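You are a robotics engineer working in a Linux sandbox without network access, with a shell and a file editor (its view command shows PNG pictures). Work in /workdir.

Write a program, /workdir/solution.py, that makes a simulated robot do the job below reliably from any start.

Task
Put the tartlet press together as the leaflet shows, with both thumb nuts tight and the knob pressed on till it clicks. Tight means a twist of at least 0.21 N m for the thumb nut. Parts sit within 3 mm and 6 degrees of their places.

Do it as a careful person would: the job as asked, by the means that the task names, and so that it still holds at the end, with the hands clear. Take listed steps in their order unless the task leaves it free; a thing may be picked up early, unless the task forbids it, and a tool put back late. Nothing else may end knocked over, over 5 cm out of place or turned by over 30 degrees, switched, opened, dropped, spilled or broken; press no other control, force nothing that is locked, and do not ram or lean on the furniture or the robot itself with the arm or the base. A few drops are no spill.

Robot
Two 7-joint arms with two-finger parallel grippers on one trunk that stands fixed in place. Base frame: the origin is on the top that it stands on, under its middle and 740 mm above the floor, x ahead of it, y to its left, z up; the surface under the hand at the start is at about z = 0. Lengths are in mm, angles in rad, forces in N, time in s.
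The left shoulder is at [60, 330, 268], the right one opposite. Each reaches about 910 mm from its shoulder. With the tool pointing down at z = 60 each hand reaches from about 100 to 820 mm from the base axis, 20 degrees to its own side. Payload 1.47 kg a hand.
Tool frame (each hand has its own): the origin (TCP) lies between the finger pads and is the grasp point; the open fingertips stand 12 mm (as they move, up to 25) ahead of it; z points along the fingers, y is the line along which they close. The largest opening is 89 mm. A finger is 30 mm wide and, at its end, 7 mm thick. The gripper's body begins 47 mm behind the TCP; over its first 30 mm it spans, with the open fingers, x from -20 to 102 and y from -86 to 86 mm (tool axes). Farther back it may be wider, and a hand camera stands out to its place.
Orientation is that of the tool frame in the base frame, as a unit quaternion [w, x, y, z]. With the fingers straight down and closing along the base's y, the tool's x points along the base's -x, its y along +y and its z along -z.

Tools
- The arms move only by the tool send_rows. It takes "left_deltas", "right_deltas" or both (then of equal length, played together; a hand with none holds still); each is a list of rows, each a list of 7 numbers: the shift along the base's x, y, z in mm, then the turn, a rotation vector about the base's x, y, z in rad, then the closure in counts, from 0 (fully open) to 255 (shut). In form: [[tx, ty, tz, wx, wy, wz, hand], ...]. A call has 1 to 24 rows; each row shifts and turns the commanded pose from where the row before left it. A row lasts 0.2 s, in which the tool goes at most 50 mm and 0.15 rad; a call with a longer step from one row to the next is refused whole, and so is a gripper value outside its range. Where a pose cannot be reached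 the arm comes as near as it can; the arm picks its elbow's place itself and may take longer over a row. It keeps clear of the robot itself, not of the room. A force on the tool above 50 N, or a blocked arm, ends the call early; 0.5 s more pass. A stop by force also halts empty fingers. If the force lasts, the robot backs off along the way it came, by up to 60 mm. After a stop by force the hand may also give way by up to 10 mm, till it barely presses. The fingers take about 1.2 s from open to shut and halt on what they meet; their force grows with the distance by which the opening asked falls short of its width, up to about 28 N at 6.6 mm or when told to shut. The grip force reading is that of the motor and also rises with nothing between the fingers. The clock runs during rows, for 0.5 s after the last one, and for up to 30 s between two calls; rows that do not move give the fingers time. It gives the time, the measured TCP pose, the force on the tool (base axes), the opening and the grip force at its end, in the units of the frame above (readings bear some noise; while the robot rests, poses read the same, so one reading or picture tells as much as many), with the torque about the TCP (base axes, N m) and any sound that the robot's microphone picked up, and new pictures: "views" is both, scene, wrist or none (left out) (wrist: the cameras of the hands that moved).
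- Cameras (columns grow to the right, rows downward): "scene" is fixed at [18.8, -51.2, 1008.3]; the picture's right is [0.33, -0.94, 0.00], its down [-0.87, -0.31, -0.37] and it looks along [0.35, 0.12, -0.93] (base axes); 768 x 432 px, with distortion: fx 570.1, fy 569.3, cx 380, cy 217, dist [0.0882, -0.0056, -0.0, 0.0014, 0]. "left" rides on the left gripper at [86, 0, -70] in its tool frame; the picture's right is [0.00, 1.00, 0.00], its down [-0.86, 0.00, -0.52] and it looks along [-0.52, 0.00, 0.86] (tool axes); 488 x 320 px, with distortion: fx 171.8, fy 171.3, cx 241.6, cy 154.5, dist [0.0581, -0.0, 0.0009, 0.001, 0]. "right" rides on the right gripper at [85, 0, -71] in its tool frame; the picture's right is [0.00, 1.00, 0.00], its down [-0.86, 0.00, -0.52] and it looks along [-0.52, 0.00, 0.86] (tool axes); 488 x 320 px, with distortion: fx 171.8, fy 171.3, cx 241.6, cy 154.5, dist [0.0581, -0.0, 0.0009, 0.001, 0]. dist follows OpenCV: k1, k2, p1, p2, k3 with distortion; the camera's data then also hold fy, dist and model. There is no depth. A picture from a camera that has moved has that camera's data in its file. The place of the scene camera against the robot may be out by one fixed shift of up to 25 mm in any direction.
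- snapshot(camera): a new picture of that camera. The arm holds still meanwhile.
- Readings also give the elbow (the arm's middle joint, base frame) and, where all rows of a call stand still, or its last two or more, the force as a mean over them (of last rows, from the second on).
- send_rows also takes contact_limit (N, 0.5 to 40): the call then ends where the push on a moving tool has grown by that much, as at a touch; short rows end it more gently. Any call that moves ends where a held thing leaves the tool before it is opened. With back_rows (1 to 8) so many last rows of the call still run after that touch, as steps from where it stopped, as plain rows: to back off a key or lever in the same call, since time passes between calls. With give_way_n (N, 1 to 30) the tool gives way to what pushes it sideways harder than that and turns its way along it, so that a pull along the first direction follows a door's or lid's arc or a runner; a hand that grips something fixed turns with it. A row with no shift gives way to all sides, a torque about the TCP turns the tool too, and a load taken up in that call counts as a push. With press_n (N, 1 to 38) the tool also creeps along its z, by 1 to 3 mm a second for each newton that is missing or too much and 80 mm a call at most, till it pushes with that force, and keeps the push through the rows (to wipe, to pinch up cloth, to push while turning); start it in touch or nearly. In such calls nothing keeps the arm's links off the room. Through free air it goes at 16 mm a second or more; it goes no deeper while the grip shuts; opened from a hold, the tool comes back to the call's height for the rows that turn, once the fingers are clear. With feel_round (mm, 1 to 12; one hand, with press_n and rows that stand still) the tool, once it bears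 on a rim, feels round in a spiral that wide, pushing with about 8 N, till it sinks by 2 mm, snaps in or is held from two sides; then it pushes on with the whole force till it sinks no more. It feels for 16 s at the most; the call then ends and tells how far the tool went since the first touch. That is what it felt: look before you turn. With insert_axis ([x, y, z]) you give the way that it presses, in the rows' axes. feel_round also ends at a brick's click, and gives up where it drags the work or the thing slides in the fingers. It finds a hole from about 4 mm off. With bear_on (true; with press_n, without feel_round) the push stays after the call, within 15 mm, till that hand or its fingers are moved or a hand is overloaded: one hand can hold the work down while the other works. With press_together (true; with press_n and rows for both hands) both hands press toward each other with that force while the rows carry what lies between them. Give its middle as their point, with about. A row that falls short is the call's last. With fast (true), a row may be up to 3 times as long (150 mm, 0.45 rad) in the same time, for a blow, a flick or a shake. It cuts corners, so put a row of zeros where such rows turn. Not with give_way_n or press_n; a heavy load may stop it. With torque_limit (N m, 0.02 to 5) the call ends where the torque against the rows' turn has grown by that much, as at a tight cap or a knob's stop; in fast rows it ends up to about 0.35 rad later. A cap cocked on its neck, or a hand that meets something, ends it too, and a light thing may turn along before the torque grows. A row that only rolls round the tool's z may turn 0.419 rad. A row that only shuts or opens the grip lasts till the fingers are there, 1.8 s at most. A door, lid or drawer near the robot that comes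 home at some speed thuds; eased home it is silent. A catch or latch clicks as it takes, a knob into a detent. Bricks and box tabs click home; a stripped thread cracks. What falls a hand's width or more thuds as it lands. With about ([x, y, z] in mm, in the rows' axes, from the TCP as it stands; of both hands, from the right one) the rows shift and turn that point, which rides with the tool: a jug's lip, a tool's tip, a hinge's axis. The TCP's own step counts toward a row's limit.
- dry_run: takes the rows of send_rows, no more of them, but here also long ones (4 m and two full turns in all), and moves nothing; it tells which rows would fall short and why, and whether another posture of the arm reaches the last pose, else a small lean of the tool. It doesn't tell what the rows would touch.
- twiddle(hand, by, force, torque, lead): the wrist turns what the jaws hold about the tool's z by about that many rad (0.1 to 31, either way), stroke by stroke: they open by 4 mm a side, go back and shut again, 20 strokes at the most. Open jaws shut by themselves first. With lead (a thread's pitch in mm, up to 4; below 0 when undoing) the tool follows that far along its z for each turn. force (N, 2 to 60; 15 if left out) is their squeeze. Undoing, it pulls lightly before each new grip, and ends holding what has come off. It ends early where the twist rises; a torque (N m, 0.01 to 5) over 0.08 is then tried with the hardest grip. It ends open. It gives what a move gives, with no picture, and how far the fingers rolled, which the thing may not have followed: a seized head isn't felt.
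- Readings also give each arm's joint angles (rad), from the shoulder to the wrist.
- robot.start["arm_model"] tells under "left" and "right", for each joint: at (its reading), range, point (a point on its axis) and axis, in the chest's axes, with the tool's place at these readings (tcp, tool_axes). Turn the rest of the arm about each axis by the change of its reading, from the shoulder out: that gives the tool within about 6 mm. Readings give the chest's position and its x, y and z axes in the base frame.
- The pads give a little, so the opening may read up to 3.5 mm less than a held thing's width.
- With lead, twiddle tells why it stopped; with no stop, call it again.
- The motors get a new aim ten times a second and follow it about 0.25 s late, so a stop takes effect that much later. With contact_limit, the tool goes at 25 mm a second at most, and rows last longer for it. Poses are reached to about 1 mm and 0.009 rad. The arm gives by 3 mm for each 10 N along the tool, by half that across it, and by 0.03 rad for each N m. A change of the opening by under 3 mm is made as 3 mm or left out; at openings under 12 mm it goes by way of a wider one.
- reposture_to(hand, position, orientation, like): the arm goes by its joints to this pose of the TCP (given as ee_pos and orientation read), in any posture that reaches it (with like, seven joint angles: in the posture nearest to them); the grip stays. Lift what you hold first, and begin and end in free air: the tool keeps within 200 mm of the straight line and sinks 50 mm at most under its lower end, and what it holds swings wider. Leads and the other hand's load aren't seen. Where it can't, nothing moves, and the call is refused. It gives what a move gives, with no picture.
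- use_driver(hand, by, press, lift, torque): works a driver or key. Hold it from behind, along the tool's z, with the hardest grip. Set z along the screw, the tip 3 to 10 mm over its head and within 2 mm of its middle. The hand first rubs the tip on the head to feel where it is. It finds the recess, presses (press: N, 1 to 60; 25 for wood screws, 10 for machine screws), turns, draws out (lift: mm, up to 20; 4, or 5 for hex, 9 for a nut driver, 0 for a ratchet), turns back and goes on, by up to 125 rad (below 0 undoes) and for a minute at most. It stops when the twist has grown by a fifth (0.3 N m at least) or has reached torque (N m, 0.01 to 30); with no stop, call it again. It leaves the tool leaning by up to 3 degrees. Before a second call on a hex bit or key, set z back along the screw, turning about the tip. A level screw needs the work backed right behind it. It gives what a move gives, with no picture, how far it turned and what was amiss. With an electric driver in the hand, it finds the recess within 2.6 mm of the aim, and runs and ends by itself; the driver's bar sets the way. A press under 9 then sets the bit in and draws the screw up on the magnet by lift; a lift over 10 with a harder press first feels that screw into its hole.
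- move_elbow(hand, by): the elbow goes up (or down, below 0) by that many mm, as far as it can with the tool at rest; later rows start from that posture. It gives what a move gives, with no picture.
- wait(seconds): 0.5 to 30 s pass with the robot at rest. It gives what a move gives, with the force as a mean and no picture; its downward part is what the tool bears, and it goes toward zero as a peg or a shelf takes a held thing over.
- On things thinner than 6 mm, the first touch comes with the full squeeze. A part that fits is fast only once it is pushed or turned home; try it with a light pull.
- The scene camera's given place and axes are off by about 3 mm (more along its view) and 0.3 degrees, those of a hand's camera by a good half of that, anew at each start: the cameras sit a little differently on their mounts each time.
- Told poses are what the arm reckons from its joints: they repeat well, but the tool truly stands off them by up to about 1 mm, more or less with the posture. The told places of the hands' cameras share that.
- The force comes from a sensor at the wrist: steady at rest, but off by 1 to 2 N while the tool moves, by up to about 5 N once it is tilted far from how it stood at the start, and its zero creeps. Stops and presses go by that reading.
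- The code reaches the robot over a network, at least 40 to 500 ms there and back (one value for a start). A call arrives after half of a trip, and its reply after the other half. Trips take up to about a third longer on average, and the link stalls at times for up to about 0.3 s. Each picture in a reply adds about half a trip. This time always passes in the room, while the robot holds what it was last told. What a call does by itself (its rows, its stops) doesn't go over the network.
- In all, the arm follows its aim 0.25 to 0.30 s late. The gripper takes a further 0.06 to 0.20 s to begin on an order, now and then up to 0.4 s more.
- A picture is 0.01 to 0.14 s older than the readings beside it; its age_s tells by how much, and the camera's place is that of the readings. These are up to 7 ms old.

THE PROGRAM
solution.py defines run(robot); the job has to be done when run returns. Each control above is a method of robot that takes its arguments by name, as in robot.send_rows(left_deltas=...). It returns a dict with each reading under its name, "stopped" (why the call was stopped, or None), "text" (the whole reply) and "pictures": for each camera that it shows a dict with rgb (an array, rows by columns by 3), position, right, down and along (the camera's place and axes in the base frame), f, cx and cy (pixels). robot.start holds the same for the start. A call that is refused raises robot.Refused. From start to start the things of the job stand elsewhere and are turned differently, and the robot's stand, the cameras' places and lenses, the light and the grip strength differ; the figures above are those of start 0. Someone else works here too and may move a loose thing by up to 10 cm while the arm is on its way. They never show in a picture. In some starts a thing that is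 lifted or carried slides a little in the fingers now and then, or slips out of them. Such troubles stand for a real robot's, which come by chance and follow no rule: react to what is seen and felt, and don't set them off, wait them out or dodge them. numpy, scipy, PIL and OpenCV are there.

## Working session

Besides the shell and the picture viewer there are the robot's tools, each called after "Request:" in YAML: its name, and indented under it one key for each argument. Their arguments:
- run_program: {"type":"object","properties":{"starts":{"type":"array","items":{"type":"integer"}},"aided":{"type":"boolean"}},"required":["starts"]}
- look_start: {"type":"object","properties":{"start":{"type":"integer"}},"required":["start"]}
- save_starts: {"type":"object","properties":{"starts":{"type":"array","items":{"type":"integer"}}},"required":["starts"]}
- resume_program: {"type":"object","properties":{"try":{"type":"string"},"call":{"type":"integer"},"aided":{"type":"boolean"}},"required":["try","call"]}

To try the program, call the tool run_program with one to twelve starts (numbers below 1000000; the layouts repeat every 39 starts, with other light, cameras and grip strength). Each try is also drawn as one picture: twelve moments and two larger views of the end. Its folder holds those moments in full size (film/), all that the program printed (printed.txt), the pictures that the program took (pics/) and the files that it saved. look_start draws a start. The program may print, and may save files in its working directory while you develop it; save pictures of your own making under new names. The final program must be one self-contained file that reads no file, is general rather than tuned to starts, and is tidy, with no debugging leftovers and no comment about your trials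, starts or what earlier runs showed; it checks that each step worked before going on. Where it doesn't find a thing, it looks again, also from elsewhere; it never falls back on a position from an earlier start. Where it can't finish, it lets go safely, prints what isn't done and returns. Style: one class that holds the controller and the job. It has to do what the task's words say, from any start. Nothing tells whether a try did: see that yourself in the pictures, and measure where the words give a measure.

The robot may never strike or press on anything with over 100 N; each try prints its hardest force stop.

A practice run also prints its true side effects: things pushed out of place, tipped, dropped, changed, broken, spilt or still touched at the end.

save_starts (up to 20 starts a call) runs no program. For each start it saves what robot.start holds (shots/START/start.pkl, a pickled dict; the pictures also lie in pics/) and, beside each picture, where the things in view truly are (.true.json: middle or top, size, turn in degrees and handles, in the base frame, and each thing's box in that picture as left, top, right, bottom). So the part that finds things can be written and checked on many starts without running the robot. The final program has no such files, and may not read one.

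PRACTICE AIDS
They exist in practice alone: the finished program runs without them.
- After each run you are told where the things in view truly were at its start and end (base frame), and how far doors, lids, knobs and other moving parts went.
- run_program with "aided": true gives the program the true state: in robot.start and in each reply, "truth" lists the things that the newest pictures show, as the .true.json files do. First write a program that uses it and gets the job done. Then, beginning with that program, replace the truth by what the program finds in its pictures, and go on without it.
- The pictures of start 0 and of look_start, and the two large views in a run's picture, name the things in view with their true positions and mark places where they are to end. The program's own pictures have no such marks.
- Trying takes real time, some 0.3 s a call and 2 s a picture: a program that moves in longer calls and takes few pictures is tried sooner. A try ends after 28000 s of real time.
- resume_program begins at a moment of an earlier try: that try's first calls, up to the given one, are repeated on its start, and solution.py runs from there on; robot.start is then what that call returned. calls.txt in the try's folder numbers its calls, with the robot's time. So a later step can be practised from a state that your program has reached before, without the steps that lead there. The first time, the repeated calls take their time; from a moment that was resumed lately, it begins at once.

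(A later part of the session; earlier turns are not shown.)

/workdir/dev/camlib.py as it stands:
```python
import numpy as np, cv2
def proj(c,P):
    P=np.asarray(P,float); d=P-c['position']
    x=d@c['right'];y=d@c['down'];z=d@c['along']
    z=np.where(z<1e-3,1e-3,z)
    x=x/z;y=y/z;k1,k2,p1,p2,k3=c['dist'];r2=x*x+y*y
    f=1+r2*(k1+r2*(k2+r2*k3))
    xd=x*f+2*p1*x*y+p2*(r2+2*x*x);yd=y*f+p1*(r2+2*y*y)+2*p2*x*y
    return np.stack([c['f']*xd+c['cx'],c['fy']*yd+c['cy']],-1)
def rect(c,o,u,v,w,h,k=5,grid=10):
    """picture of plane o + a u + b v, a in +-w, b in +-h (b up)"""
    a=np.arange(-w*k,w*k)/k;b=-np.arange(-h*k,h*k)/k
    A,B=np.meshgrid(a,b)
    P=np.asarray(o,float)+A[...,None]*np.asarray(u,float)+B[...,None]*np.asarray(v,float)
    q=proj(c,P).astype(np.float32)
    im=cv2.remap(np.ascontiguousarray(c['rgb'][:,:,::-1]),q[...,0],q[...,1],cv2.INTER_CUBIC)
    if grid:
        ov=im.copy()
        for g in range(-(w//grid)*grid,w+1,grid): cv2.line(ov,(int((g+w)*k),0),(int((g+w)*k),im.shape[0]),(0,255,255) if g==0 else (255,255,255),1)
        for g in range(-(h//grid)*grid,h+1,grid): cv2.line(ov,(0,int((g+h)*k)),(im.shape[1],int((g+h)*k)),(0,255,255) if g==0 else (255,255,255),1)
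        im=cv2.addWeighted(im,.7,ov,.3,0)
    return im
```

```bash
cd /workdir; cut -c1-260 runs/004_start0/printed.txt | head -64 | sed 's/T \[[^]]*\]//' | grep -v "150.   40.\] .*None"; python3 -c "
import pickle,cv2,numpy as np
L=pickle.load(open('runs/004_start0/log.pkl','rb'))
ims={n:list(r['pictures'].values())[0]['rgb'][::-1,::-1,::-1] for n,r,_ in L}
N=list(ims)
cv2.imwrite('tmp/b.png',np.vstack([np.hstack([ims[n] for n in N[k:k+3]]) for k in range(0,18,3)]))
"
```

```text
[ 380. -150.  250.] right [379.0, -149.9, 249.8] F [-0.1, 0.0, -0.2]  w 88.8 0.0 None 1.4 {}
[ 380. -150.    5.] right [379.8, -149.9, 28.1] F [-0.1, -0.1, 0.6]  w 88.8 0.1 stopped in row 8 (right hand): the force on the tool changed by as much as was asked; the commanded pose now lies on the row's line, as far along as the tool got
[ 380. -150.    5.] right [379.6, -150.1, 33.0] F [0.0, 0.4, 0.7]  w 74.8 0.3 stopped in row 6 (right hand): the force on the tool changed by as much as was asked; the commanded pose now lies on the row's line, as far along as the tool got 
[ 380. -150.    5.] right [380.1, -150.0, 36.7] F [-0.3, 0.4, 0.5]  w 60.8 0.2 stopped in row 4 (right hand): the force on the tool changed by as much as was asked; the commanded pose now lies on the row's line, as far along as the tool 
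[ 380. -150.    5.] right [380.8, -149.9, 23.3] F [0.1, 0.1, 0.7]  w 46.8 0.1 stopped in row 11 (right hand): the force on the tool changed by as much as was asked; the commanded pose now lies on the row's line, as far along as the tool got
[ 380. -150.    5.] right [379.7, -150.1, 24.7] F [0.2, 0.1, 0.4]  w 32.8 0.2 stopped in row 10 (right hand): the force on the tool changed by as much as was asked; the commanded pose now lies on the row's line, as far along as the tool got
[ 380. -150.    5.] right [379.8, -150.3, 25.1] F [0.0, 0.3, 0.2]  w 18.8 0.2 stopped in row 10 (right hand): the force on the tool changed by as much as was asked; the commanded pose now lies on the row's line, as far along as the tool g
[ 380. -150.    5.] right [379.9, -149.7, 25.0] F [-0.5, -0.2, 0.2]  w 8.0 0.1 stopped in row 10 (right hand): the force on the tool changed by as much as was asked; the commanded pose now lies on the row's line, as far along as the tool go
[ 380. -150.    5.] right [380.0, -150.1, 24.4] F [0.0, 0.0, 0.2]  w 0.0 22.5 stopped in row 10 (right hand): the force on the tool changed by as much as was asked; the commanded pose now lies on the row's line, as far along as the tool got
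[ 380. -150.  220.] right [379.5, -150.0, 219.9] F [0.0, 0.0, 0.3]  w 88.0 0.1 None 44.2 {}
[380. 330. 300.] left [379.4, 329.4, 299.7] F [0.0, -0.1, -0.2]  w 88.8 0.0 None 45.8 {}
[380.  60. 330.] left [380.1, 59.7, 330.2] F [0.3, -0.2, 0.4]  w 88.8 0.1 None 48.4 {}
[ 380. -150.  220.] right [379.6, -150.0, 219.7] F [-0.3, -0.1, -0.2]  w 88.8 0.0 None 49.2 {}
[ 380. -150.  220.] right [379.6, -150.0, 219.7] F [-0.2, 0.1, -0.2]  w 88.8 0.2 None 50.0 {}
[ 380. -150.  220.] right [380.0, -149.1, 218.5] F [-0.1, 0.3, -0.5]  w 88.8 0.0 None 53.3 {}
[ 380. -150.  220.] right [380.4, -150.0, 219.2] F [0.1, 0.3, 0.2]  w 58.0 0.1 None 54.8 {}
[ 380. -150.  220.] right [380.2, -150.0, 219.6] F [0.2, -0.1, -0.2]  w 58.0 0.0 None 57.8 {}
[ 380. -150.  220.] right [380.6, -150.2, 219.8] F [0.4, -0.1, 0.0]  w 58.0 0.0 None 60.9 {}
[ 380. -150.  220.] right [379.6, -149.6, 220.2] F [0.1, 0.2, 0.0]  w 22.8 0.1 None 62.4 {}
[ 380. -150.  220.] right [380.0, -149.6, 220.0] F [0.0, 0.1, -0.6]  w 22.8 0.2 None 65.4 {}
[ 380. -150.  220.] right [380.3, -149.9, 219.7] F [0.4, 0.2, -0.1]  w 22.8 0.0 None 68.5 {}
[380.   0. 280.] left [379.9, -0.2, 279.8] F [-0.1, 0.1, -0.1]  w 88.8 0.0 None 69.6 {}
[515. -36. 200.] right [478.7, -51.0, 205.9] F [-1.0, 0.5, -1.3]  w 88.8 0.1 stopped in row 12 (left hand): the force on the tool passed its limit at 63 N (the readings are from after the stop) (hand on the other arm); the commanded pose
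[515. -36.  40.] right [515.8, -37.3, 41.6] F [-0.1, 0.1, 0.1]  w 88.8 0.0 None 73.9 {'stops so far': '1, the hardest at 63 N'}
[515. -36.  40.] right [514.9, -37.2, 40.8] F [0.0, 0.2, -0.2]  w 41.2 16.6 None 76.2 {'stops so far': '1, the hardest at 63 N'}
[515. -36. 200.] right [514.8, -37.4, 201.4] F [0.2, -0.3, -0.8]  w 41.2 16.2 None 77.6 {'stops so far': '1, the hardest at 63 N'}
[380. -45. 232.] right [379.9, -45.8, 233.9] F [0.1, -0.1, -0.8]  w 41.2 16.2 None 80.0 {'stops so far': '1, the hardest at 63 N'}
[380. -45. 275.] right [380.1, -46.3, 276.2] F [-0.2, 0.2, -0.9]  w 41.2 16.4 None 80.9 {'stops so far': '1, the hardest at 63 N'}
[ 380. -100.  220.] right [380.3, -100.8, 221.7] F [-0.2, 0.2, -0.9]  w 41.2 16.8 None 82.1 {'stops so far': '1, the hardest at 63 N'}
[515. -36. 200.] right [514.6, -37.2, 201.1] F [0.0, 0.1, -0.5]  w 41.2 16.3 None 85.1 {'stops so far': '1, the hardest at 63 N'}
[515.  -36.   40.5] right [514.7, -37.2, 41.7] F [-1.2, -0.5, 3.8]  w 41.2 16.2 None 86.5 {'stops so far': '1, the hardest at 63 N'}
[515.  -36.   40.5] right [514.9, -37.6, 41.4] F [0.0, 0.0, -0.3]  w 88.5 0.1 None 88.1 {'stops so far': '1, the hardest at 63 N'}
[515. -36. 200.] right [515.3, -37.5, 201.3] F [-0.1, 0.0, -0.4]  w 88.5 0.2 None 89.5 {'stops so far': '1, the hardest at 63 N'}
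[168. -53. 200.] right [350.8, -49.3, 199.7] F [1.4, 0.2, -0.4]  w 88.5 0.1 stopped in row 6 (left hand): the force on the tool passed its limit at 55 N (the readings are from after the stop) (hand on the other arm); the commanded pose is no
[168. -53.  40.] right [314.8, -52.9, 165.9] F [-1.0, 0.6, -0.6]  w 88.5 0.1 stopped in row 3 (right hand): the force on the tool passed its limit at 50 N (the readings are from after the stop); the commanded pose is now the measured one 
[314.8 -52.9 165.9] right [316.1, -53.3, 165.8] F [-0.2, 0.1, -0.1]  w 22.8 0.1 None 94.0 {'stops so far': '3, the hardest at 63 N'}
[168. -53. 200.] right [169.0, -53.1, 200.0] F [0.0, -0.3, 0.0]  w 22.8 0.1 None 95.4 {'stops so far': '3, the hardest at 63 N'}
[380. -45. 232.] right [381.9, -45.1, 233.0] F [-0.5, -0.2, -0.3]  w 22.8 0.1 None 98.6 {'stops so far': '3, the hardest at 63 N'}
[380. -45. 275.] right [381.1, -45.1, 275.8] F [0.0, 0.0, -0.5]  w 22.8 0.1 None 99.5 {'stops so far': '3, the hardest at 63 N'}
[ 380. -100.  220.] right [381.0, -100.4, 220.8] F [-0.5, -0.2, -0.2]  w 22.8 0.0 None 100.7 {'stops so far': '3, the hardest at 63 N'}
```

View /workdir/tmp/b.png

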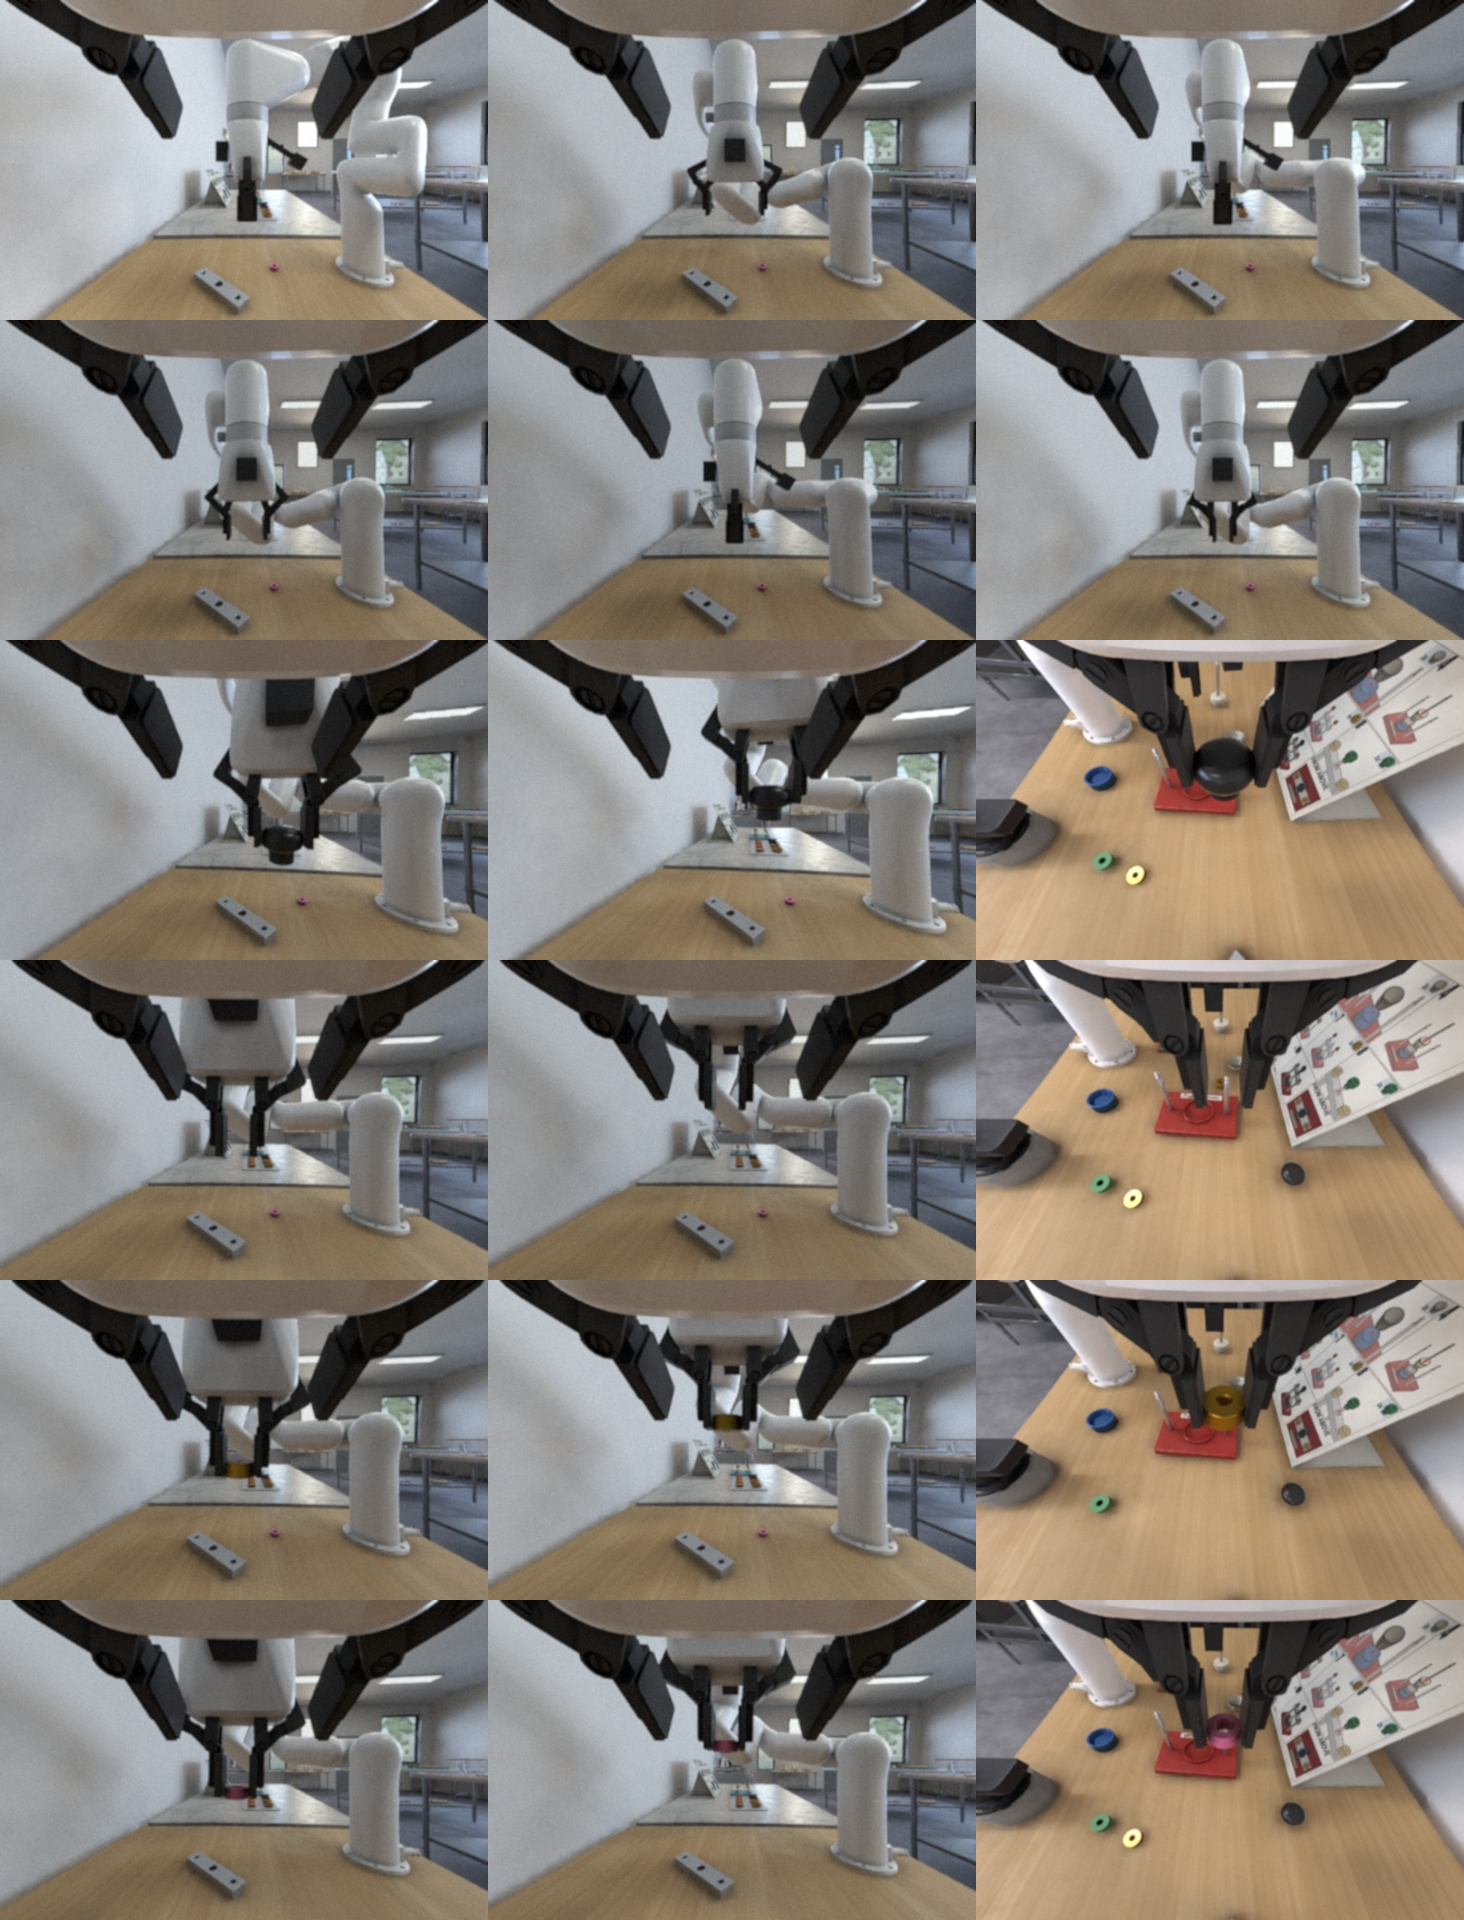

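```bash
cd /workdir; python3 -c "
import sys;sys.path.insert(0,'dev')
from camlib import *
import pickle
L={n:(list(r['pictures'].values())[0],st) for n,r,st in pickle.load(open('runs/004_start0/log.pkl','rb'))}
def f(n,w,h,dz,k,g=20):
    c,st=L[n];p=np.array(st['right_ee_pos'])+[0,0,dz]
    return rect(c,p,[1,0,0],[0,0,1],w,h,k,g)
A=np.hstack([f(n,130,170,140,2) for n in ('grip0_0','grip0_1','grip90_1')])
B=np.hstack([f(n,65,70,30,4,10) for n in ('knobb','nutb','knob')])
cv2.imwrite('tmp/a.png',np.vstack([A,B]))
for n in L: print(n,L[n][1]['right_joint angles'],L[n][1]['right_elbow'])
"
```

```text
grip0_0 [0.665, -0.34, -0.141, 2.407, -0.052, 1.073, -2.587] [25.9, -366.0, 562.0]
grip0_1 [2.63, -1.957, -0.749, 2.238, -1.372, 2.443, -3.06] [326.9, -439.2, 192.9]
grip90_0 [2.321, -1.606, -0.979, 2.267, -1.192, 2.039, -1.611] [292.0, -515.0, 287.1]
grip90_1 [2.627, -1.962, -0.742, 2.241, -1.372, 2.44, -3.063] [326.1, -439.9, 192.1]
grip190_0 [2.321, -1.606, -0.979, 2.269, -1.194, 2.039, -1.614] [292.0, -515.0, 286.9]
grip190_1 [2.628, -1.958, -0.745, 2.236, -1.37, 2.443, -3.065] [327.0, -439.0, 192.9]
knob [2.677, -1.503, -1.035, 2.035, -1.248, 2.037, -3.025] [339.9, -420.0, 314.9]
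knobb [2.719, -1.44, -0.965, 1.943, -1.194, 2.096, -3.028] [339.2, -408.0, 336.1]
knobh [2.719, -1.44, -0.965, 1.943, -1.194, 2.096, -3.028] [339.2, -408.0, 336.1]
bush [2.721, -1.62, -0.97, 2.047, -1.323, 2.117, -3.03] [346.0, -410.0, 282.9]
bushb [2.77, -1.545, -0.901, 1.955, -1.264, 2.168, -3.023] [346.9, -397.9, 309.2]
bushh [2.77, -1.545, -0.901, 1.955, -1.264, 2.168, -3.023] [346.9, -397.9, 309.2]
nut [2.702, -1.592, -0.99, 2.056, -1.306, 2.086, -3.03] [343.9, -415.0, 290.9]
nutb [2.745, -1.513, -0.92, 1.962, -1.243, 2.133, -3.03] [344.0, -404.0, 316.8]
nuth [2.745, -1.513, -0.92, 1.962, -1.243, 2.133, -3.03] [344.0, -404.0, 316.8]
ring [2.655, -1.513, -1.037, 2.053, -1.257, 2.004, -3.063] [338.2, -426.2, 312.0]
ringb [2.704, -1.456, -0.96, 1.96, -1.203, 2.072, -3.06] [339.0, -413.1, 332.1]
ringh [2.704, -1.456, -0.96, 1.96, -1.203, 2.072, -3.06] [339.0, -413.1, 332.1]
```

View /workdir/tmp/a.png

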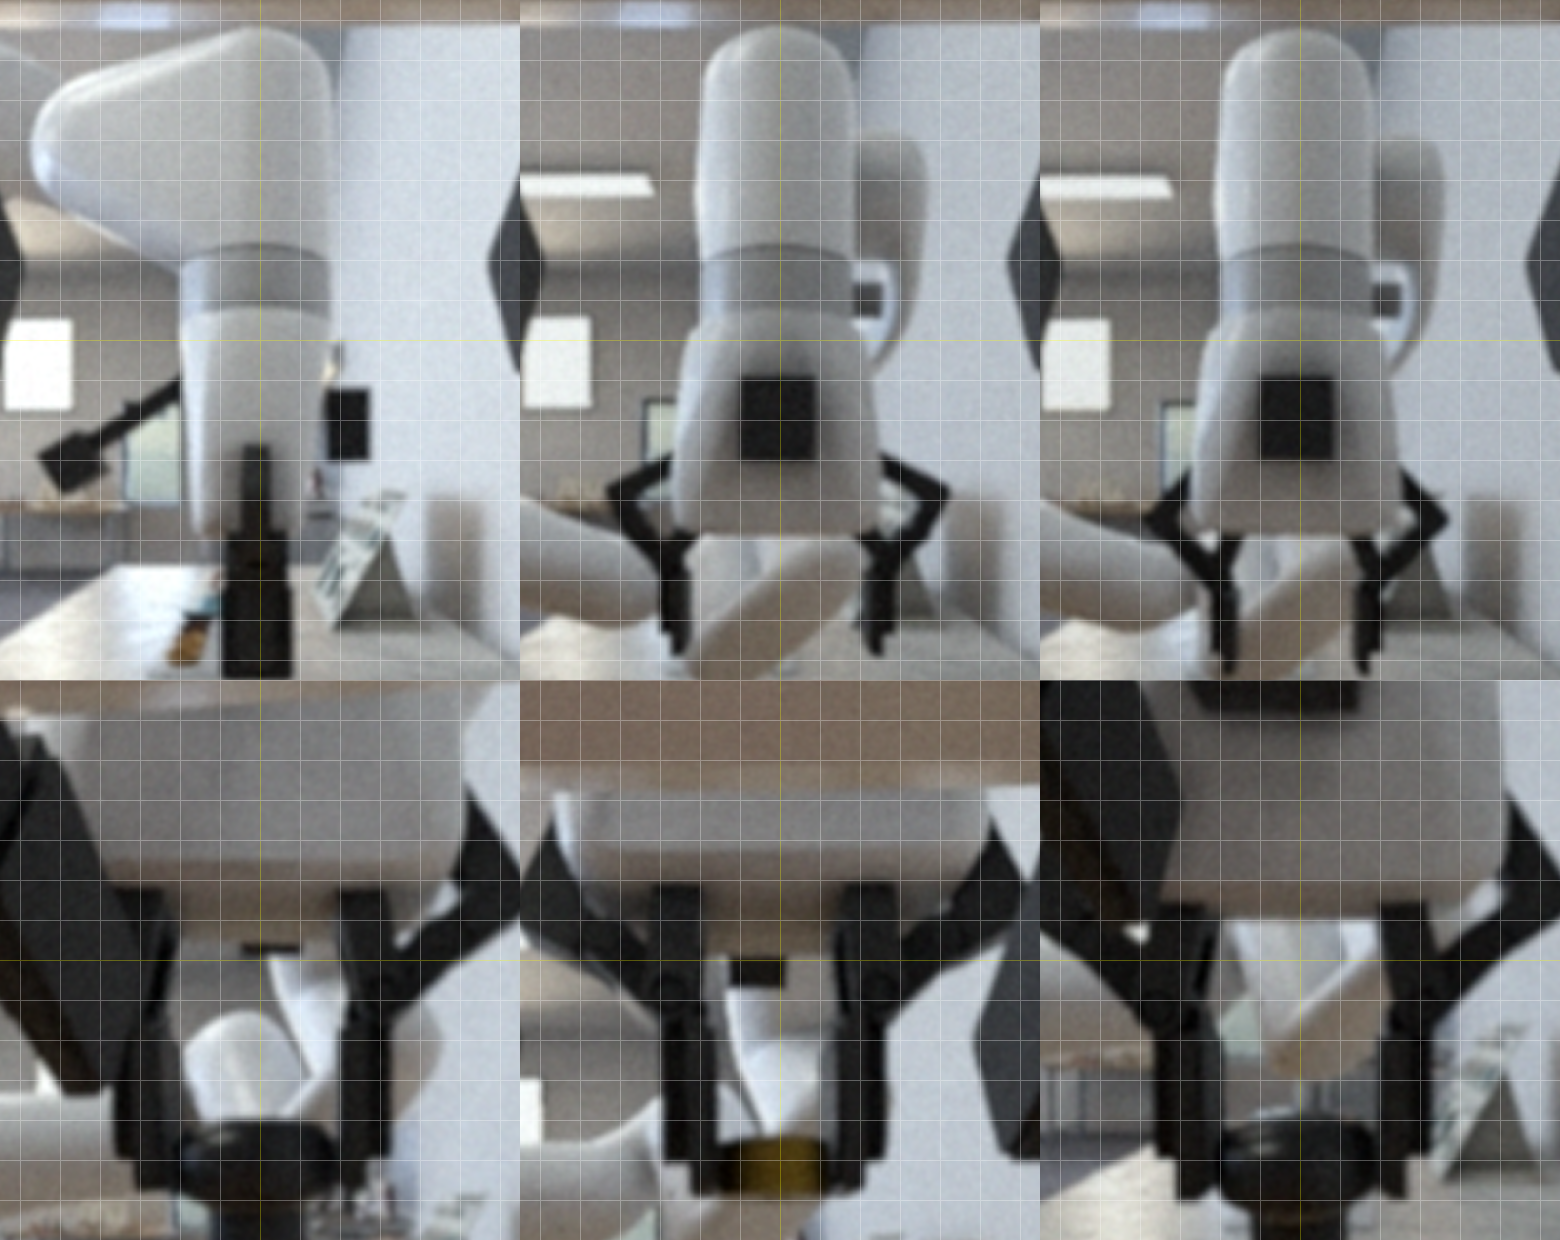

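```bash
cd /workdir; python3 -c "
import pickle,numpy as np
allt=pickle.load(open('tmp/allt.pkl','rb'))
ab={'tartlet press base':'BASE','press die':'die','fluted tartlet tin':'tin','press punch':'pun','spacer sleeve':'slv','press bridge':'bri','guide bush':'bsh','stop ring':'rng','thumb nut':'nut','palm knob':'knb'}
for i,T in allt.items():
    s=''
    for n in ab:
        for t in T:
            if t['name']==n:
                c=np.array(t['centre'][:2]);dl=np.linalg.norm(c-[60,330]);dr=np.linalg.norm(c-[60,-330])
                s+=f' {ab[n]} {dl:.0f}/{dr:.0f}'
                if np.linalg.norm(c)<150: s+='*%d,%d'%tuple(c)
    print(i,s)
"
```

```text
0  BASE 350/511 die 193/473 tin 368/706 pun 344/851 slv 198/800 slv 161/722 bri 694/394 bsh 398/297 rng 702/242 nut 342/626 nut 440/303 knb 584/542
1  BASE 358/584 die 398/879 tin 435/746 pun 190/594 slv 525/924 slv 463/845 bri 495/172 bsh 306/374*142,35 rng 300/441 nut 293/762 nut 204/483 knb 410/307
2  BASE 261/671 die 127/550 tin 325/864 pun 354/950 bri 267/403*116,69 bsh 552/460 rng 333/472 nut 389/411 nut 365/534 knb 473/188*42,-143
3  BASE 344/629 die 121/546 tin 241/506 pun 312/804 slv 206/820 bri 465/393 bsh 399/486 rng 422/300 nut 504/529 nut 326/437 knb 590/284
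4  BASE 231/463 die 196/847 tin 364/756 pun 142/691 slv 256/863 slv 199/783 bri 412/544 bsh 253/410*29,79 rng 493/478 nut 404/256*52,-74 nut 393/419 knb 494/212
5  BASE 339/581 die 291/868 tin 154/566 pun 230/735 slv 167/788 slv 147/717 bri 577/515 bsh 628/419 rng 272/394*104,62 nut 405/273 nut 220/490 knb 309/413
6  BASE 594/318 die 417/418 tin 420/334 pun 269/399*112,66 slv 423/237*58,-93 slv 499/162 bri 733/220 bsh 744/419 rng 747/498 nut 801/487 nut 640/233 knb 850/431
7  BASE 268/594 die 158/559 tin 192/842 pun 405/690 slv 339/905 slv 274/825 bri 480/494 bsh 352/440 rng 600/245 nut 636/313 nut 470/416
8  BASE 270/604 die 159/765 tin 113/603 pun 392/958 slv 460/922 slv 387/848 bri 389/446 bsh 171/502 nut 162/684 nut 406/658 knb 307/364*118,29
9  BASE 283/604 die 232/774 tin 147/687 pun 453/851 slv 465/959 slv 386/907 bri 272/418 bsh 297/431*-90,74 rng 496/165 nut 200/460*62,130 nut 453/258 knb 120/540
10  BASE 329/539 die 130/642 tin 264/854 pun 361/702 slv 262/754 slv 246/677 bri 659/178 bsh 544/444 rng 428/274 nut 518/507 nut 394/348 knb 597/317
11  BASE 423/696 die 196/766 tin 141/594 pun 531/872 slv 422/943 slv 348/901 bri 306/385 nut 213/536 nut 386/514 knb 405/257*85,-74
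12  BASE 320/512 die 148/527 tin 348/658 pun 367/883 slv 234/868 slv 209/808 bri 527/449 bsh 609/421 rng 399/344 nut 142/612 nut 509/289 knb 271/391*82,60
13  BASE 645/368 die 324/480 tin 432/571 pun 375/669 slv 163/508 slv 244/435 bri 581/123 bsh 789/262 rng 847/249 nut 609/195 nut 419/383 knb 723/131
14  BASE 292/606 die 387/835 tin 273/446 pun 398/765 slv 269/832 slv 233/754 bri 452/397 bsh 552/239 rng 393/274*105,-60 nut 571/323 nut 680/318 knb 583/631
15  BASE 267/560 tin 411/523 pun 480/789 slv 409/911 slv 352/831 bri 467/362 bsh 417/312 rng 297/389 nut 222/450 nut 463/198 knb 265/395*76,65
16  BASE 281/570 die 141/624 tin 453/690 pun 282/816 slv 501/924 slv 445/844 bri 363/317*142,-24 bsh 382/525 rng 287/386*125,50 nut 540/195 nut 454/505 knb 169/506
17  BASE 386/525 die 317/733 tin 192/511 pun 250/816 slv 133/691 slv 116/613 bri 572/331 bsh 441/309 rng 302/419 nut 360/361 nut 401/266*108,-68 knb 538/271
18  BASE 190/497 die 249/615 tin 418/935 pun 367/543 slv 325/914 slv 251/835 bri 465/438 bsh 310/494 rng 341/390 nut 347/657 nut 310/772 knb 499/215
19  BASE 266/587 die 283/831 tin 446/755 pun 583/1067 slv 565/975 slv 496/897 bri 466/225 bsh 225/435*75,105 rng 253/441 nut 141/602 nut 216/755 knb 378/558
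20  BASE 288/649 die 374/489 tin 127/674 pun 302/799 slv 266/902 slv 185/826 bri 495/213 bsh 208/452*61,122 rng 316/466 nut 237/507 nut 170/556 knb 277/445
21  BASE 184/636 die 218/831 tin 275/918 pun 320/898 bri 340/373 bsh 417/550 rng 471/274 nut 274/541 nut 220/444*96,113 knb 212/450*35,119
22  BASE 322/607 die 286/753 tin 501/835 pun 397/924 slv 510/928 slv 440/852 bri 597/224 bsh 245/424*113,91 rng 508/288 nut 423/584 nut 483/385 knb 218/454*1,120
23  BASE 303/711 die 395/861 tin 130/647 pun 305/844 slv 186/819 slv 173/759 bri 457/426 bsh 286/545 rng 248/460 nut 392/350 nut 224/547 knb 559/264
24  BASE 238/737 die 226/883 tin 188/524 pun 404/942 slv 341/950 slv 284/873 bri 441/573 bsh 278/505 rng 244/587 nut 391/401 nut 259/411*115,77 knb 298/409
25  BASE 349/599 die 143/563 tin 138/735 pun 351/815 slv 325/939 slv 288/872 bri 519/411 bsh 429/508 rng 460/270 nut 385/474 nut 533/193 knb 238/461
26  BASE 384/506 die 192/531 tin 215/732 pun 251/628 slv 452/811 slv 378/745 bri 582/299 bsh 472/225*-44,-130 rng 472/215 nut 385/298 nut 411/293*-60,-63 knb 330/336*106,3
27  BASE 330/418 die 511/788 tin 448/578 pun 358/591 slv 352/764 slv 278/704 bri 555/240 bsh 466/194*57,-136 rng 348/318*106,-15 nut 236/424*66,94 nut 454/247*-52,-110 knb 458/247
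28  BASE 346/596 die 339/427 tin 280/849 pun 280/759 slv 218/859 slv 150/779 bri 461/431 bsh 262/411*124,76 rng 550/146 nut 576/183 nut 236/481 knb 424/309
29  BASE 161/672 die 319/728 tin 361/882 pun 312/603 slv 312/946 slv 255/871 bri 501/372 bsh 282/492 rng 345/511 nut 403/534 nut 188/506 knb 291/374*99,42
30  BASE 209/632 die 338/661 tin 292/858 pun 138/744 slv 278/937 slv 201/858 bri 346/470 bsh 312/411 rng 515/589 nut 197/473 nut 137/523 knb 461/262
31  BASE 456/701 tin 338/406 pun 208/739 slv 419/825 slv 358/749 bri 181/480 bsh 282/392*126,56 rng 458/321 nut 382/307 nut 260/430*-37,89 knb 596/272
32  BASE 298/721 die 203/774 tin 398/975 pun 245/896 slv 220/874 slv 142/795 bri 484/578 bsh 173/553 rng 502/396 nut 377/299*132,-40 nut 543/278 knb 288/463
33  BASE 350/681 die 135/602 tin 190/488 pun 232/775 slv 195/826 bri 335/448 bsh 368/516 rng 524/586 nut 437/488 nut 416/295 knb 506/269
34  BASE 345/655 die 152/709 tin 148/545 pun 346/465 slv 351/895 slv 316/820 bri 644/403 bsh 563/243 rng 465/378 nut 442/494 nut 292/373*101,41 knb 468/256
35  BASE 304/566 die 472/698 tin 541/813 pun 180/775 slv 522/934 slv 473/853 bri 597/243 bsh 412/463 nut 419/377 nut 338/721 knb 265/407*122,72
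36  BASE 673/262 die 587/127 tin 856/280 pun 671/422 slv 950/522 slv 881/444 bri 519/145 bsh 444/268*-68,-95 rng 449/324 nut 283/389*123,54 nut 740/140
37  BASE 340/639 die 396/509 tin 313/800 pun 364/908 slv 232/871 slv 181/797 bri 520/463 bsh 205/586 rng 606/216 nut 450/242 nut 291/460 knb 270/417
38  BASE 335/558 die 152/636 pun 195/478 slv 265/847 slv 233/772 bri 596/384 bsh 732/251 rng 397/438 nut 199/514 nut 274/442 knb 534/162
```

```bash
cd /workdir; cat > dev/kin0.py <<'E'
import numpy as np, pickle
from scipy.spatial.transform import Rotation as Rot
def fk(m,q,ch=np.array([0,0,268.])):
    R=np.eye(3);t=np.zeros(3);P=[];A=[]
    for i in range(7):
        a=np.array(m['axis'][i]);p=np.array(m['point'][i])
        P.append(R@p+t+ch);A.append(R@a)
        r=Rot.from_rotvec(a/np.linalg.norm(a)*(q[i]-m['at'][i])).as_matrix()
        t=t+R@(p-r@p);R=R@r
    return R@np.array(m['tcp'])+t+ch,R@np.array(m['tool_axes']).T,np.array(P),np.array(A)
if __name__=='__main__':
    np.set_printoptions(precision=3,suppress=True,linewidth=150)
    for st in (0,5):
      s=pickle.load(open(f'shots/{st}/start.pkl','rb'))
      for h in ('left','right'):
        p,R,P,A=fk(s['arm_model'][h],np.zeros(7));print(h,p,R.T.round(2).tolist(),P.round(1).tolist(),A.round(2).tolist(),sep='\n')
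    s=pickle.load(open(f'shots/0/start.pkl','rb'))
    def sim(h,q,p1,R1=None,W=np.ones(7)):
        m=s['arm_model'][h];q=np.array(q);p0,R0,_,_=fk(m,q)
        w=np.array([0,0,R1 or 0])
        for k in np.linspace(0,1,30):
            pt=p0+(np.array(p1)-p0)*k;Rt=Rot.from_rotvec(w*k).as_matrix()@R0
            for it in range(2):
                p,R,P,A=fk(m,q);J=np.vstack([np.cross(A,p-P).T,A.T])
                e=np.r_[pt-p,Rot.from_matrix(Rt@R.T).as_rotvec()]
                q=q+W*(np.linalg.pinv(J*W)@e)
        return q
    print(sim('left',[-1.194, -0.838, 0.995, 2.234, 0.675, 1.48, 2.677],[425.2, 275.8, 116.5]),[-1.276, -0.791, 1.361, 2.489, 0.904, 1.087, 2.606])
    print(sim('right',[0.792, 0.271, -0.243, 1.792, 0.07, 1.087, -2.618],[302.1, -329.5, 199.6]),[0.487, -0.909, -0.419, 2.779, -0.347, 1.243, -2.812])
    print(sim('right',[0.487, -0.909, -0.419, 2.779, -0.347, 1.243, -2.812],[302.3, -329.7, 21.0]),[0.529, -0.286, -0.689, 3.028, -0.511, 0.384, -2.805])
    print(sim('left',[-0.733, -1.122, 1.1, 2.412, 0.93, 1.518, 3.044],[328.2, 105.8, 160.0],-np.pi/2),[-0.553, -0.792, 1.138, 2.508, 0.775, 1.175, 1.639])
    print(sim('right',[2.63, -1.957, -0.749, 2.238, -1.372, 2.443, -3.06],[380,-150,220],-np.pi/2),[2.321, -1.606, -0.979, 2.267, -1.192, 2.039, -1.611])
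E
python3 dev/kin0.py
python3 -c "
import sys;sys.path.insert(0,'dev')
from camlib import *
import pickle
ims=[]
for i in [0,1,2,6,8,9,11,13,15,19,21,26,27,30,31,32,35,36,24,29]:
    c=pickle.load(open(f'shots/{i}/start.pkl','rb'))['pictures']['scene']
    im=rect(c,[300,0,0],[0,-1,0],[1,0,0],1000,700,0.19,200)[:266,:380].copy()
    cv2.putText(im,str(i),(5,20),0,.6,(0,0,255),2)
    for y in (330,-330): cv2.circle(im,(int((1000-y)*.19),int((1000-60)*.19)),4,(0,0,255),-1)
    ims.append(im)
cv2.imwrite('tmp/a.png',np.vstack([np.hstack(ims[k:k+4]) for k in range(0,20,4)]))
"
```

```text
left
[ -41.058  329.968 1150.351]
[[-1.0, -0.0, -0.0], [0.0, -1.0, -0.0], [-0.0, -0.0, 1.0]]
[[60.0, 330.0, 268.0], [60.0, 330.0, 268.0], [60.0, 330.0, 561.0], [112.5, 330.0, 561.0], [34.9, 330.0, 903.5], [34.9, 330.0, 903.5], [-41.1, 330.0, 1000.6]]
[[0.0, 0.0, -1.0], [-0.0, 1.0, 0.0], [0.0, -0.0, -1.0], [-0.0, 1.0, 0.0], [0.0, 0.0, -1.0], [-0.0, 1.0, 0.0], [0.0, 0.0, -1.0]]
right
[ -41.011 -330.012 1150.332]
[[-1.0, 0.0, 0.0], [-0.0, -1.0, -0.0], [0.0, -0.0, 1.0]]
[[60.0, -330.0, 268.0], [60.0, -330.0, 268.0], [60.0, -329.9, 561.0], [112.5, -330.1, 561.0], [35.0, -330.0, 903.5], [35.0, -330.0, 903.5], [-41.0, -330.0, 1000.5]]
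[[0.0, 0.0, 1.0], [-0.0, 1.0, 0.0], [0.0, 0.0, 1.0], [-0.0, 1.0, 0.0], [-0.0, -0.0, 1.0], [-0.0, 1.0, 0.0], [0.0, -0.0, 1.0]]
left
[ -41.143  329.974 1150.412]
[[-1.0, 0.0, 0.0], [-0.0, -1.0, -0.0], [0.0, -0.0, 1.0]]
[[60.0, 330.0, 268.0], [60.0, 330.0, 268.0], [60.0, 329.9, 561.1], [112.4, 330.0, 561.0], [34.9, 330.0, 903.6], [34.9, 330.0, 903.6], [-41.1, 330.0, 1000.6]]
[[0.0, 0.0, -1.0], [-0.0, 1.0, 0.0], [0.0, -0.0, -1.0], [-0.0, 1.0, -0.0], [-0.0, -0.0, -1.0], [-0.0, 1.0, -0.0], [-0.0, 0.0, -1.0]]
right
[ -41.107 -329.986 1150.34 ]
[[-1.0, 0.0, 0.0], [-0.0, -1.0, 0.0], [0.0, 0.0, 1.0]]
[[60.0, -330.0, 268.0], [60.0, -330.0, 268.0], [60.0, -330.1, 561.1], [112.5, -330.0, 561.0], [35.0, -329.9, 903.5], [35.0, -329.9, 903.5], [-41.0, -330.0, 1000.5]]
[[0.0, 0.0, 1.0], [0.0, 1.0, 0.0], [0.0, -0.0, 1.0], [0.0, 1.0, 0.0], [0.0, -0.0, 1.0], [0.0, 1.0, 0.0], [0.0, 0.0, 1.0]]
[-1.276 -0.802  1.361  2.49   0.913  1.093  2.603] [-1.276, -0.791, 1.361, 2.489, 0.904, 1.087, 2.606]
[ 0.467 -0.898 -0.402  2.777 -0.332  1.239 -2.824] [0.487, -0.909, -0.419, 2.779, -0.347, 1.243, -2.812]
[ 0.517 -0.289 -0.682  3.032 -0.51   0.377 -2.812] [0.529, -0.286, -0.689, 3.028, -0.511, 0.384, -2.805]
[-0.548 -0.8    1.134  2.515  0.784  1.17   1.634] [-0.553, -0.792, 1.138, 2.508, 0.775, 1.175, 1.639]
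[ 2.516 -1.851 -0.836  2.248 -1.313  2.309 -1.525] [2.321, -1.606, -0.979, 2.267, -1.192, 2.039, -1.611]
```

View /workdir/tmp/a.png

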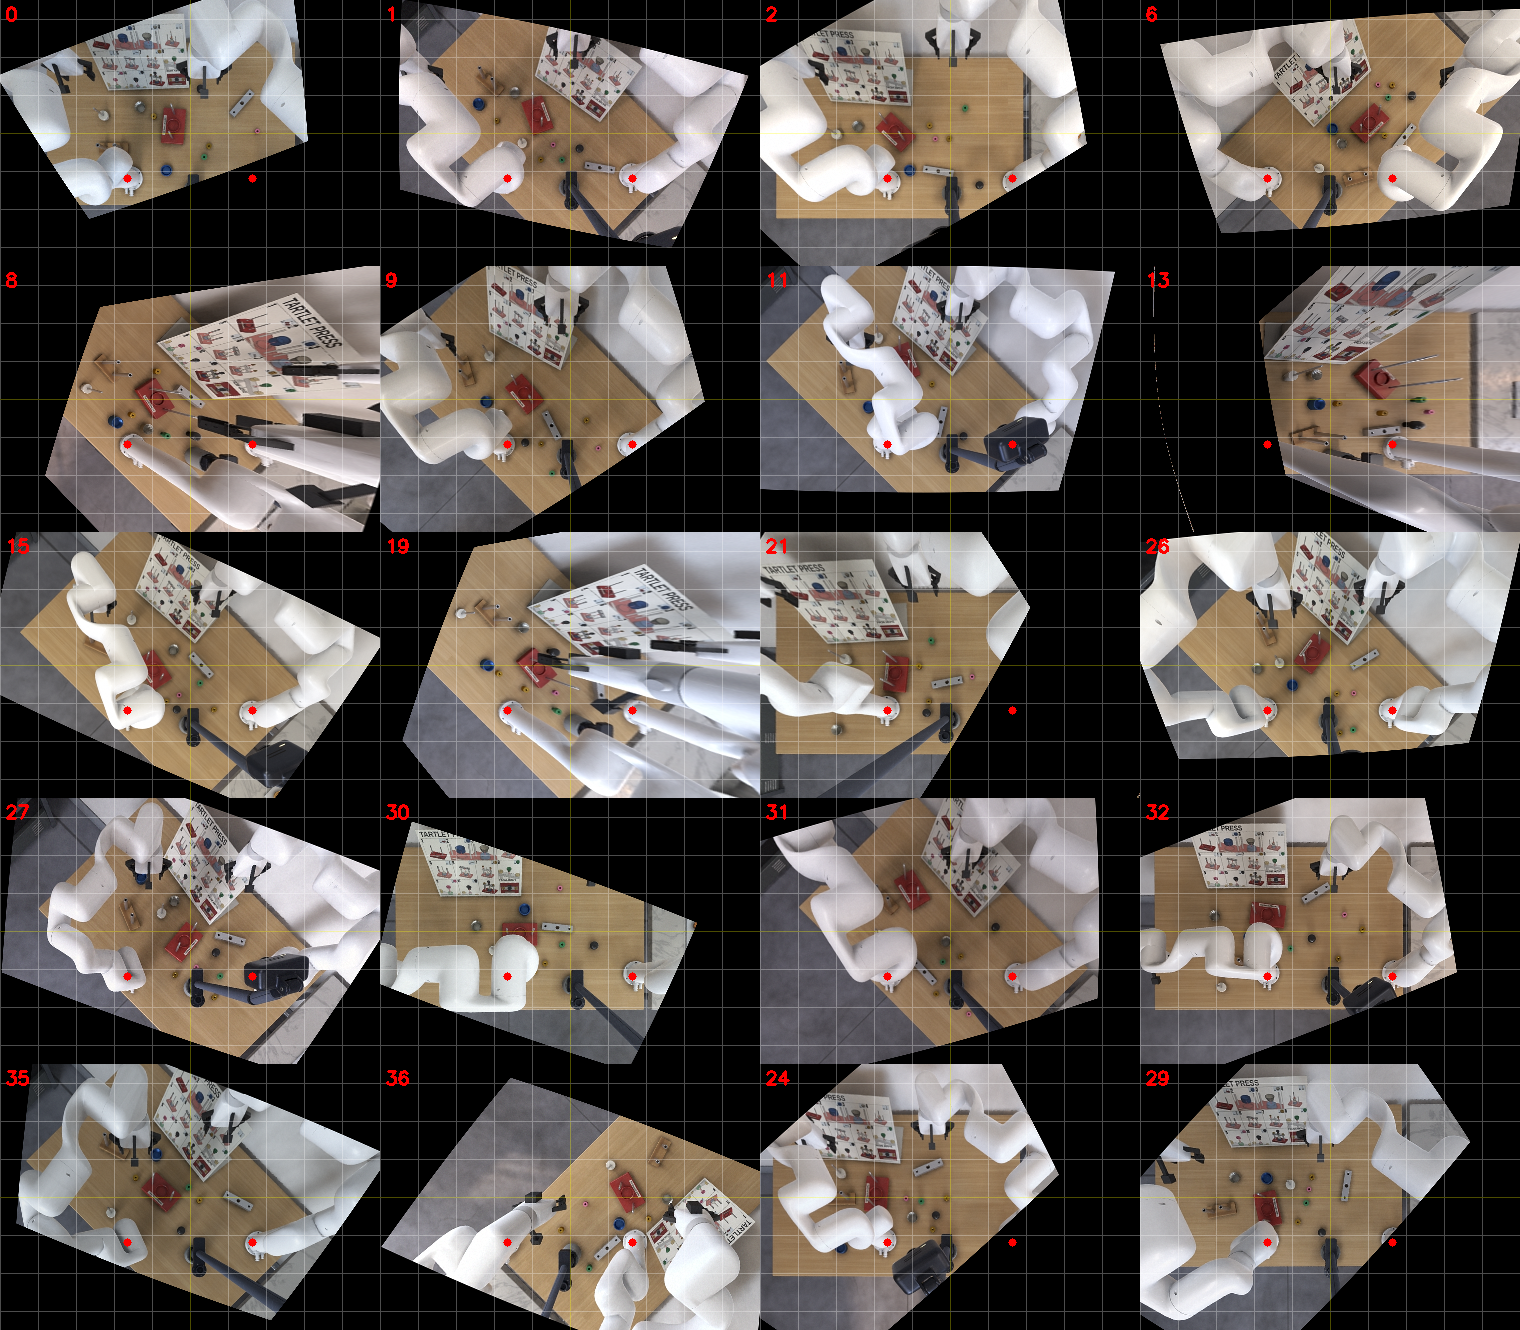

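```bash
cd /workdir; python3 -c "
import sys;sys.path.insert(0,'dev')
from camlib import *
import pickle
S=lambda i:pickle.load(open(f'shots/{i}/start.pkl','rb'))['pictures']
A=np.hstack([rect(S(14)['scene'],[0,0,300],[-1,0,0],[0,0,1],250,320,1.2,50),rect(S(7)['scene'],[0,0,300],[-1,0,0],[0,0,1],250,320,1.2,50),rect(S(14)['scene'],[60,330,300],[-.7,-.7,0],[0,0,1],125,320,1.2,50)])
B=np.hstack([rect(S(i)['scene'],[0,0,z],[0,-1,0],[1,0,0],125,150,2,25) for i,z in ((26,95),(17,95),(4,40))])
cv2.imwrite('tmp/a.png',np.vstack([A,B]))
"
```

```text
(no output)
```

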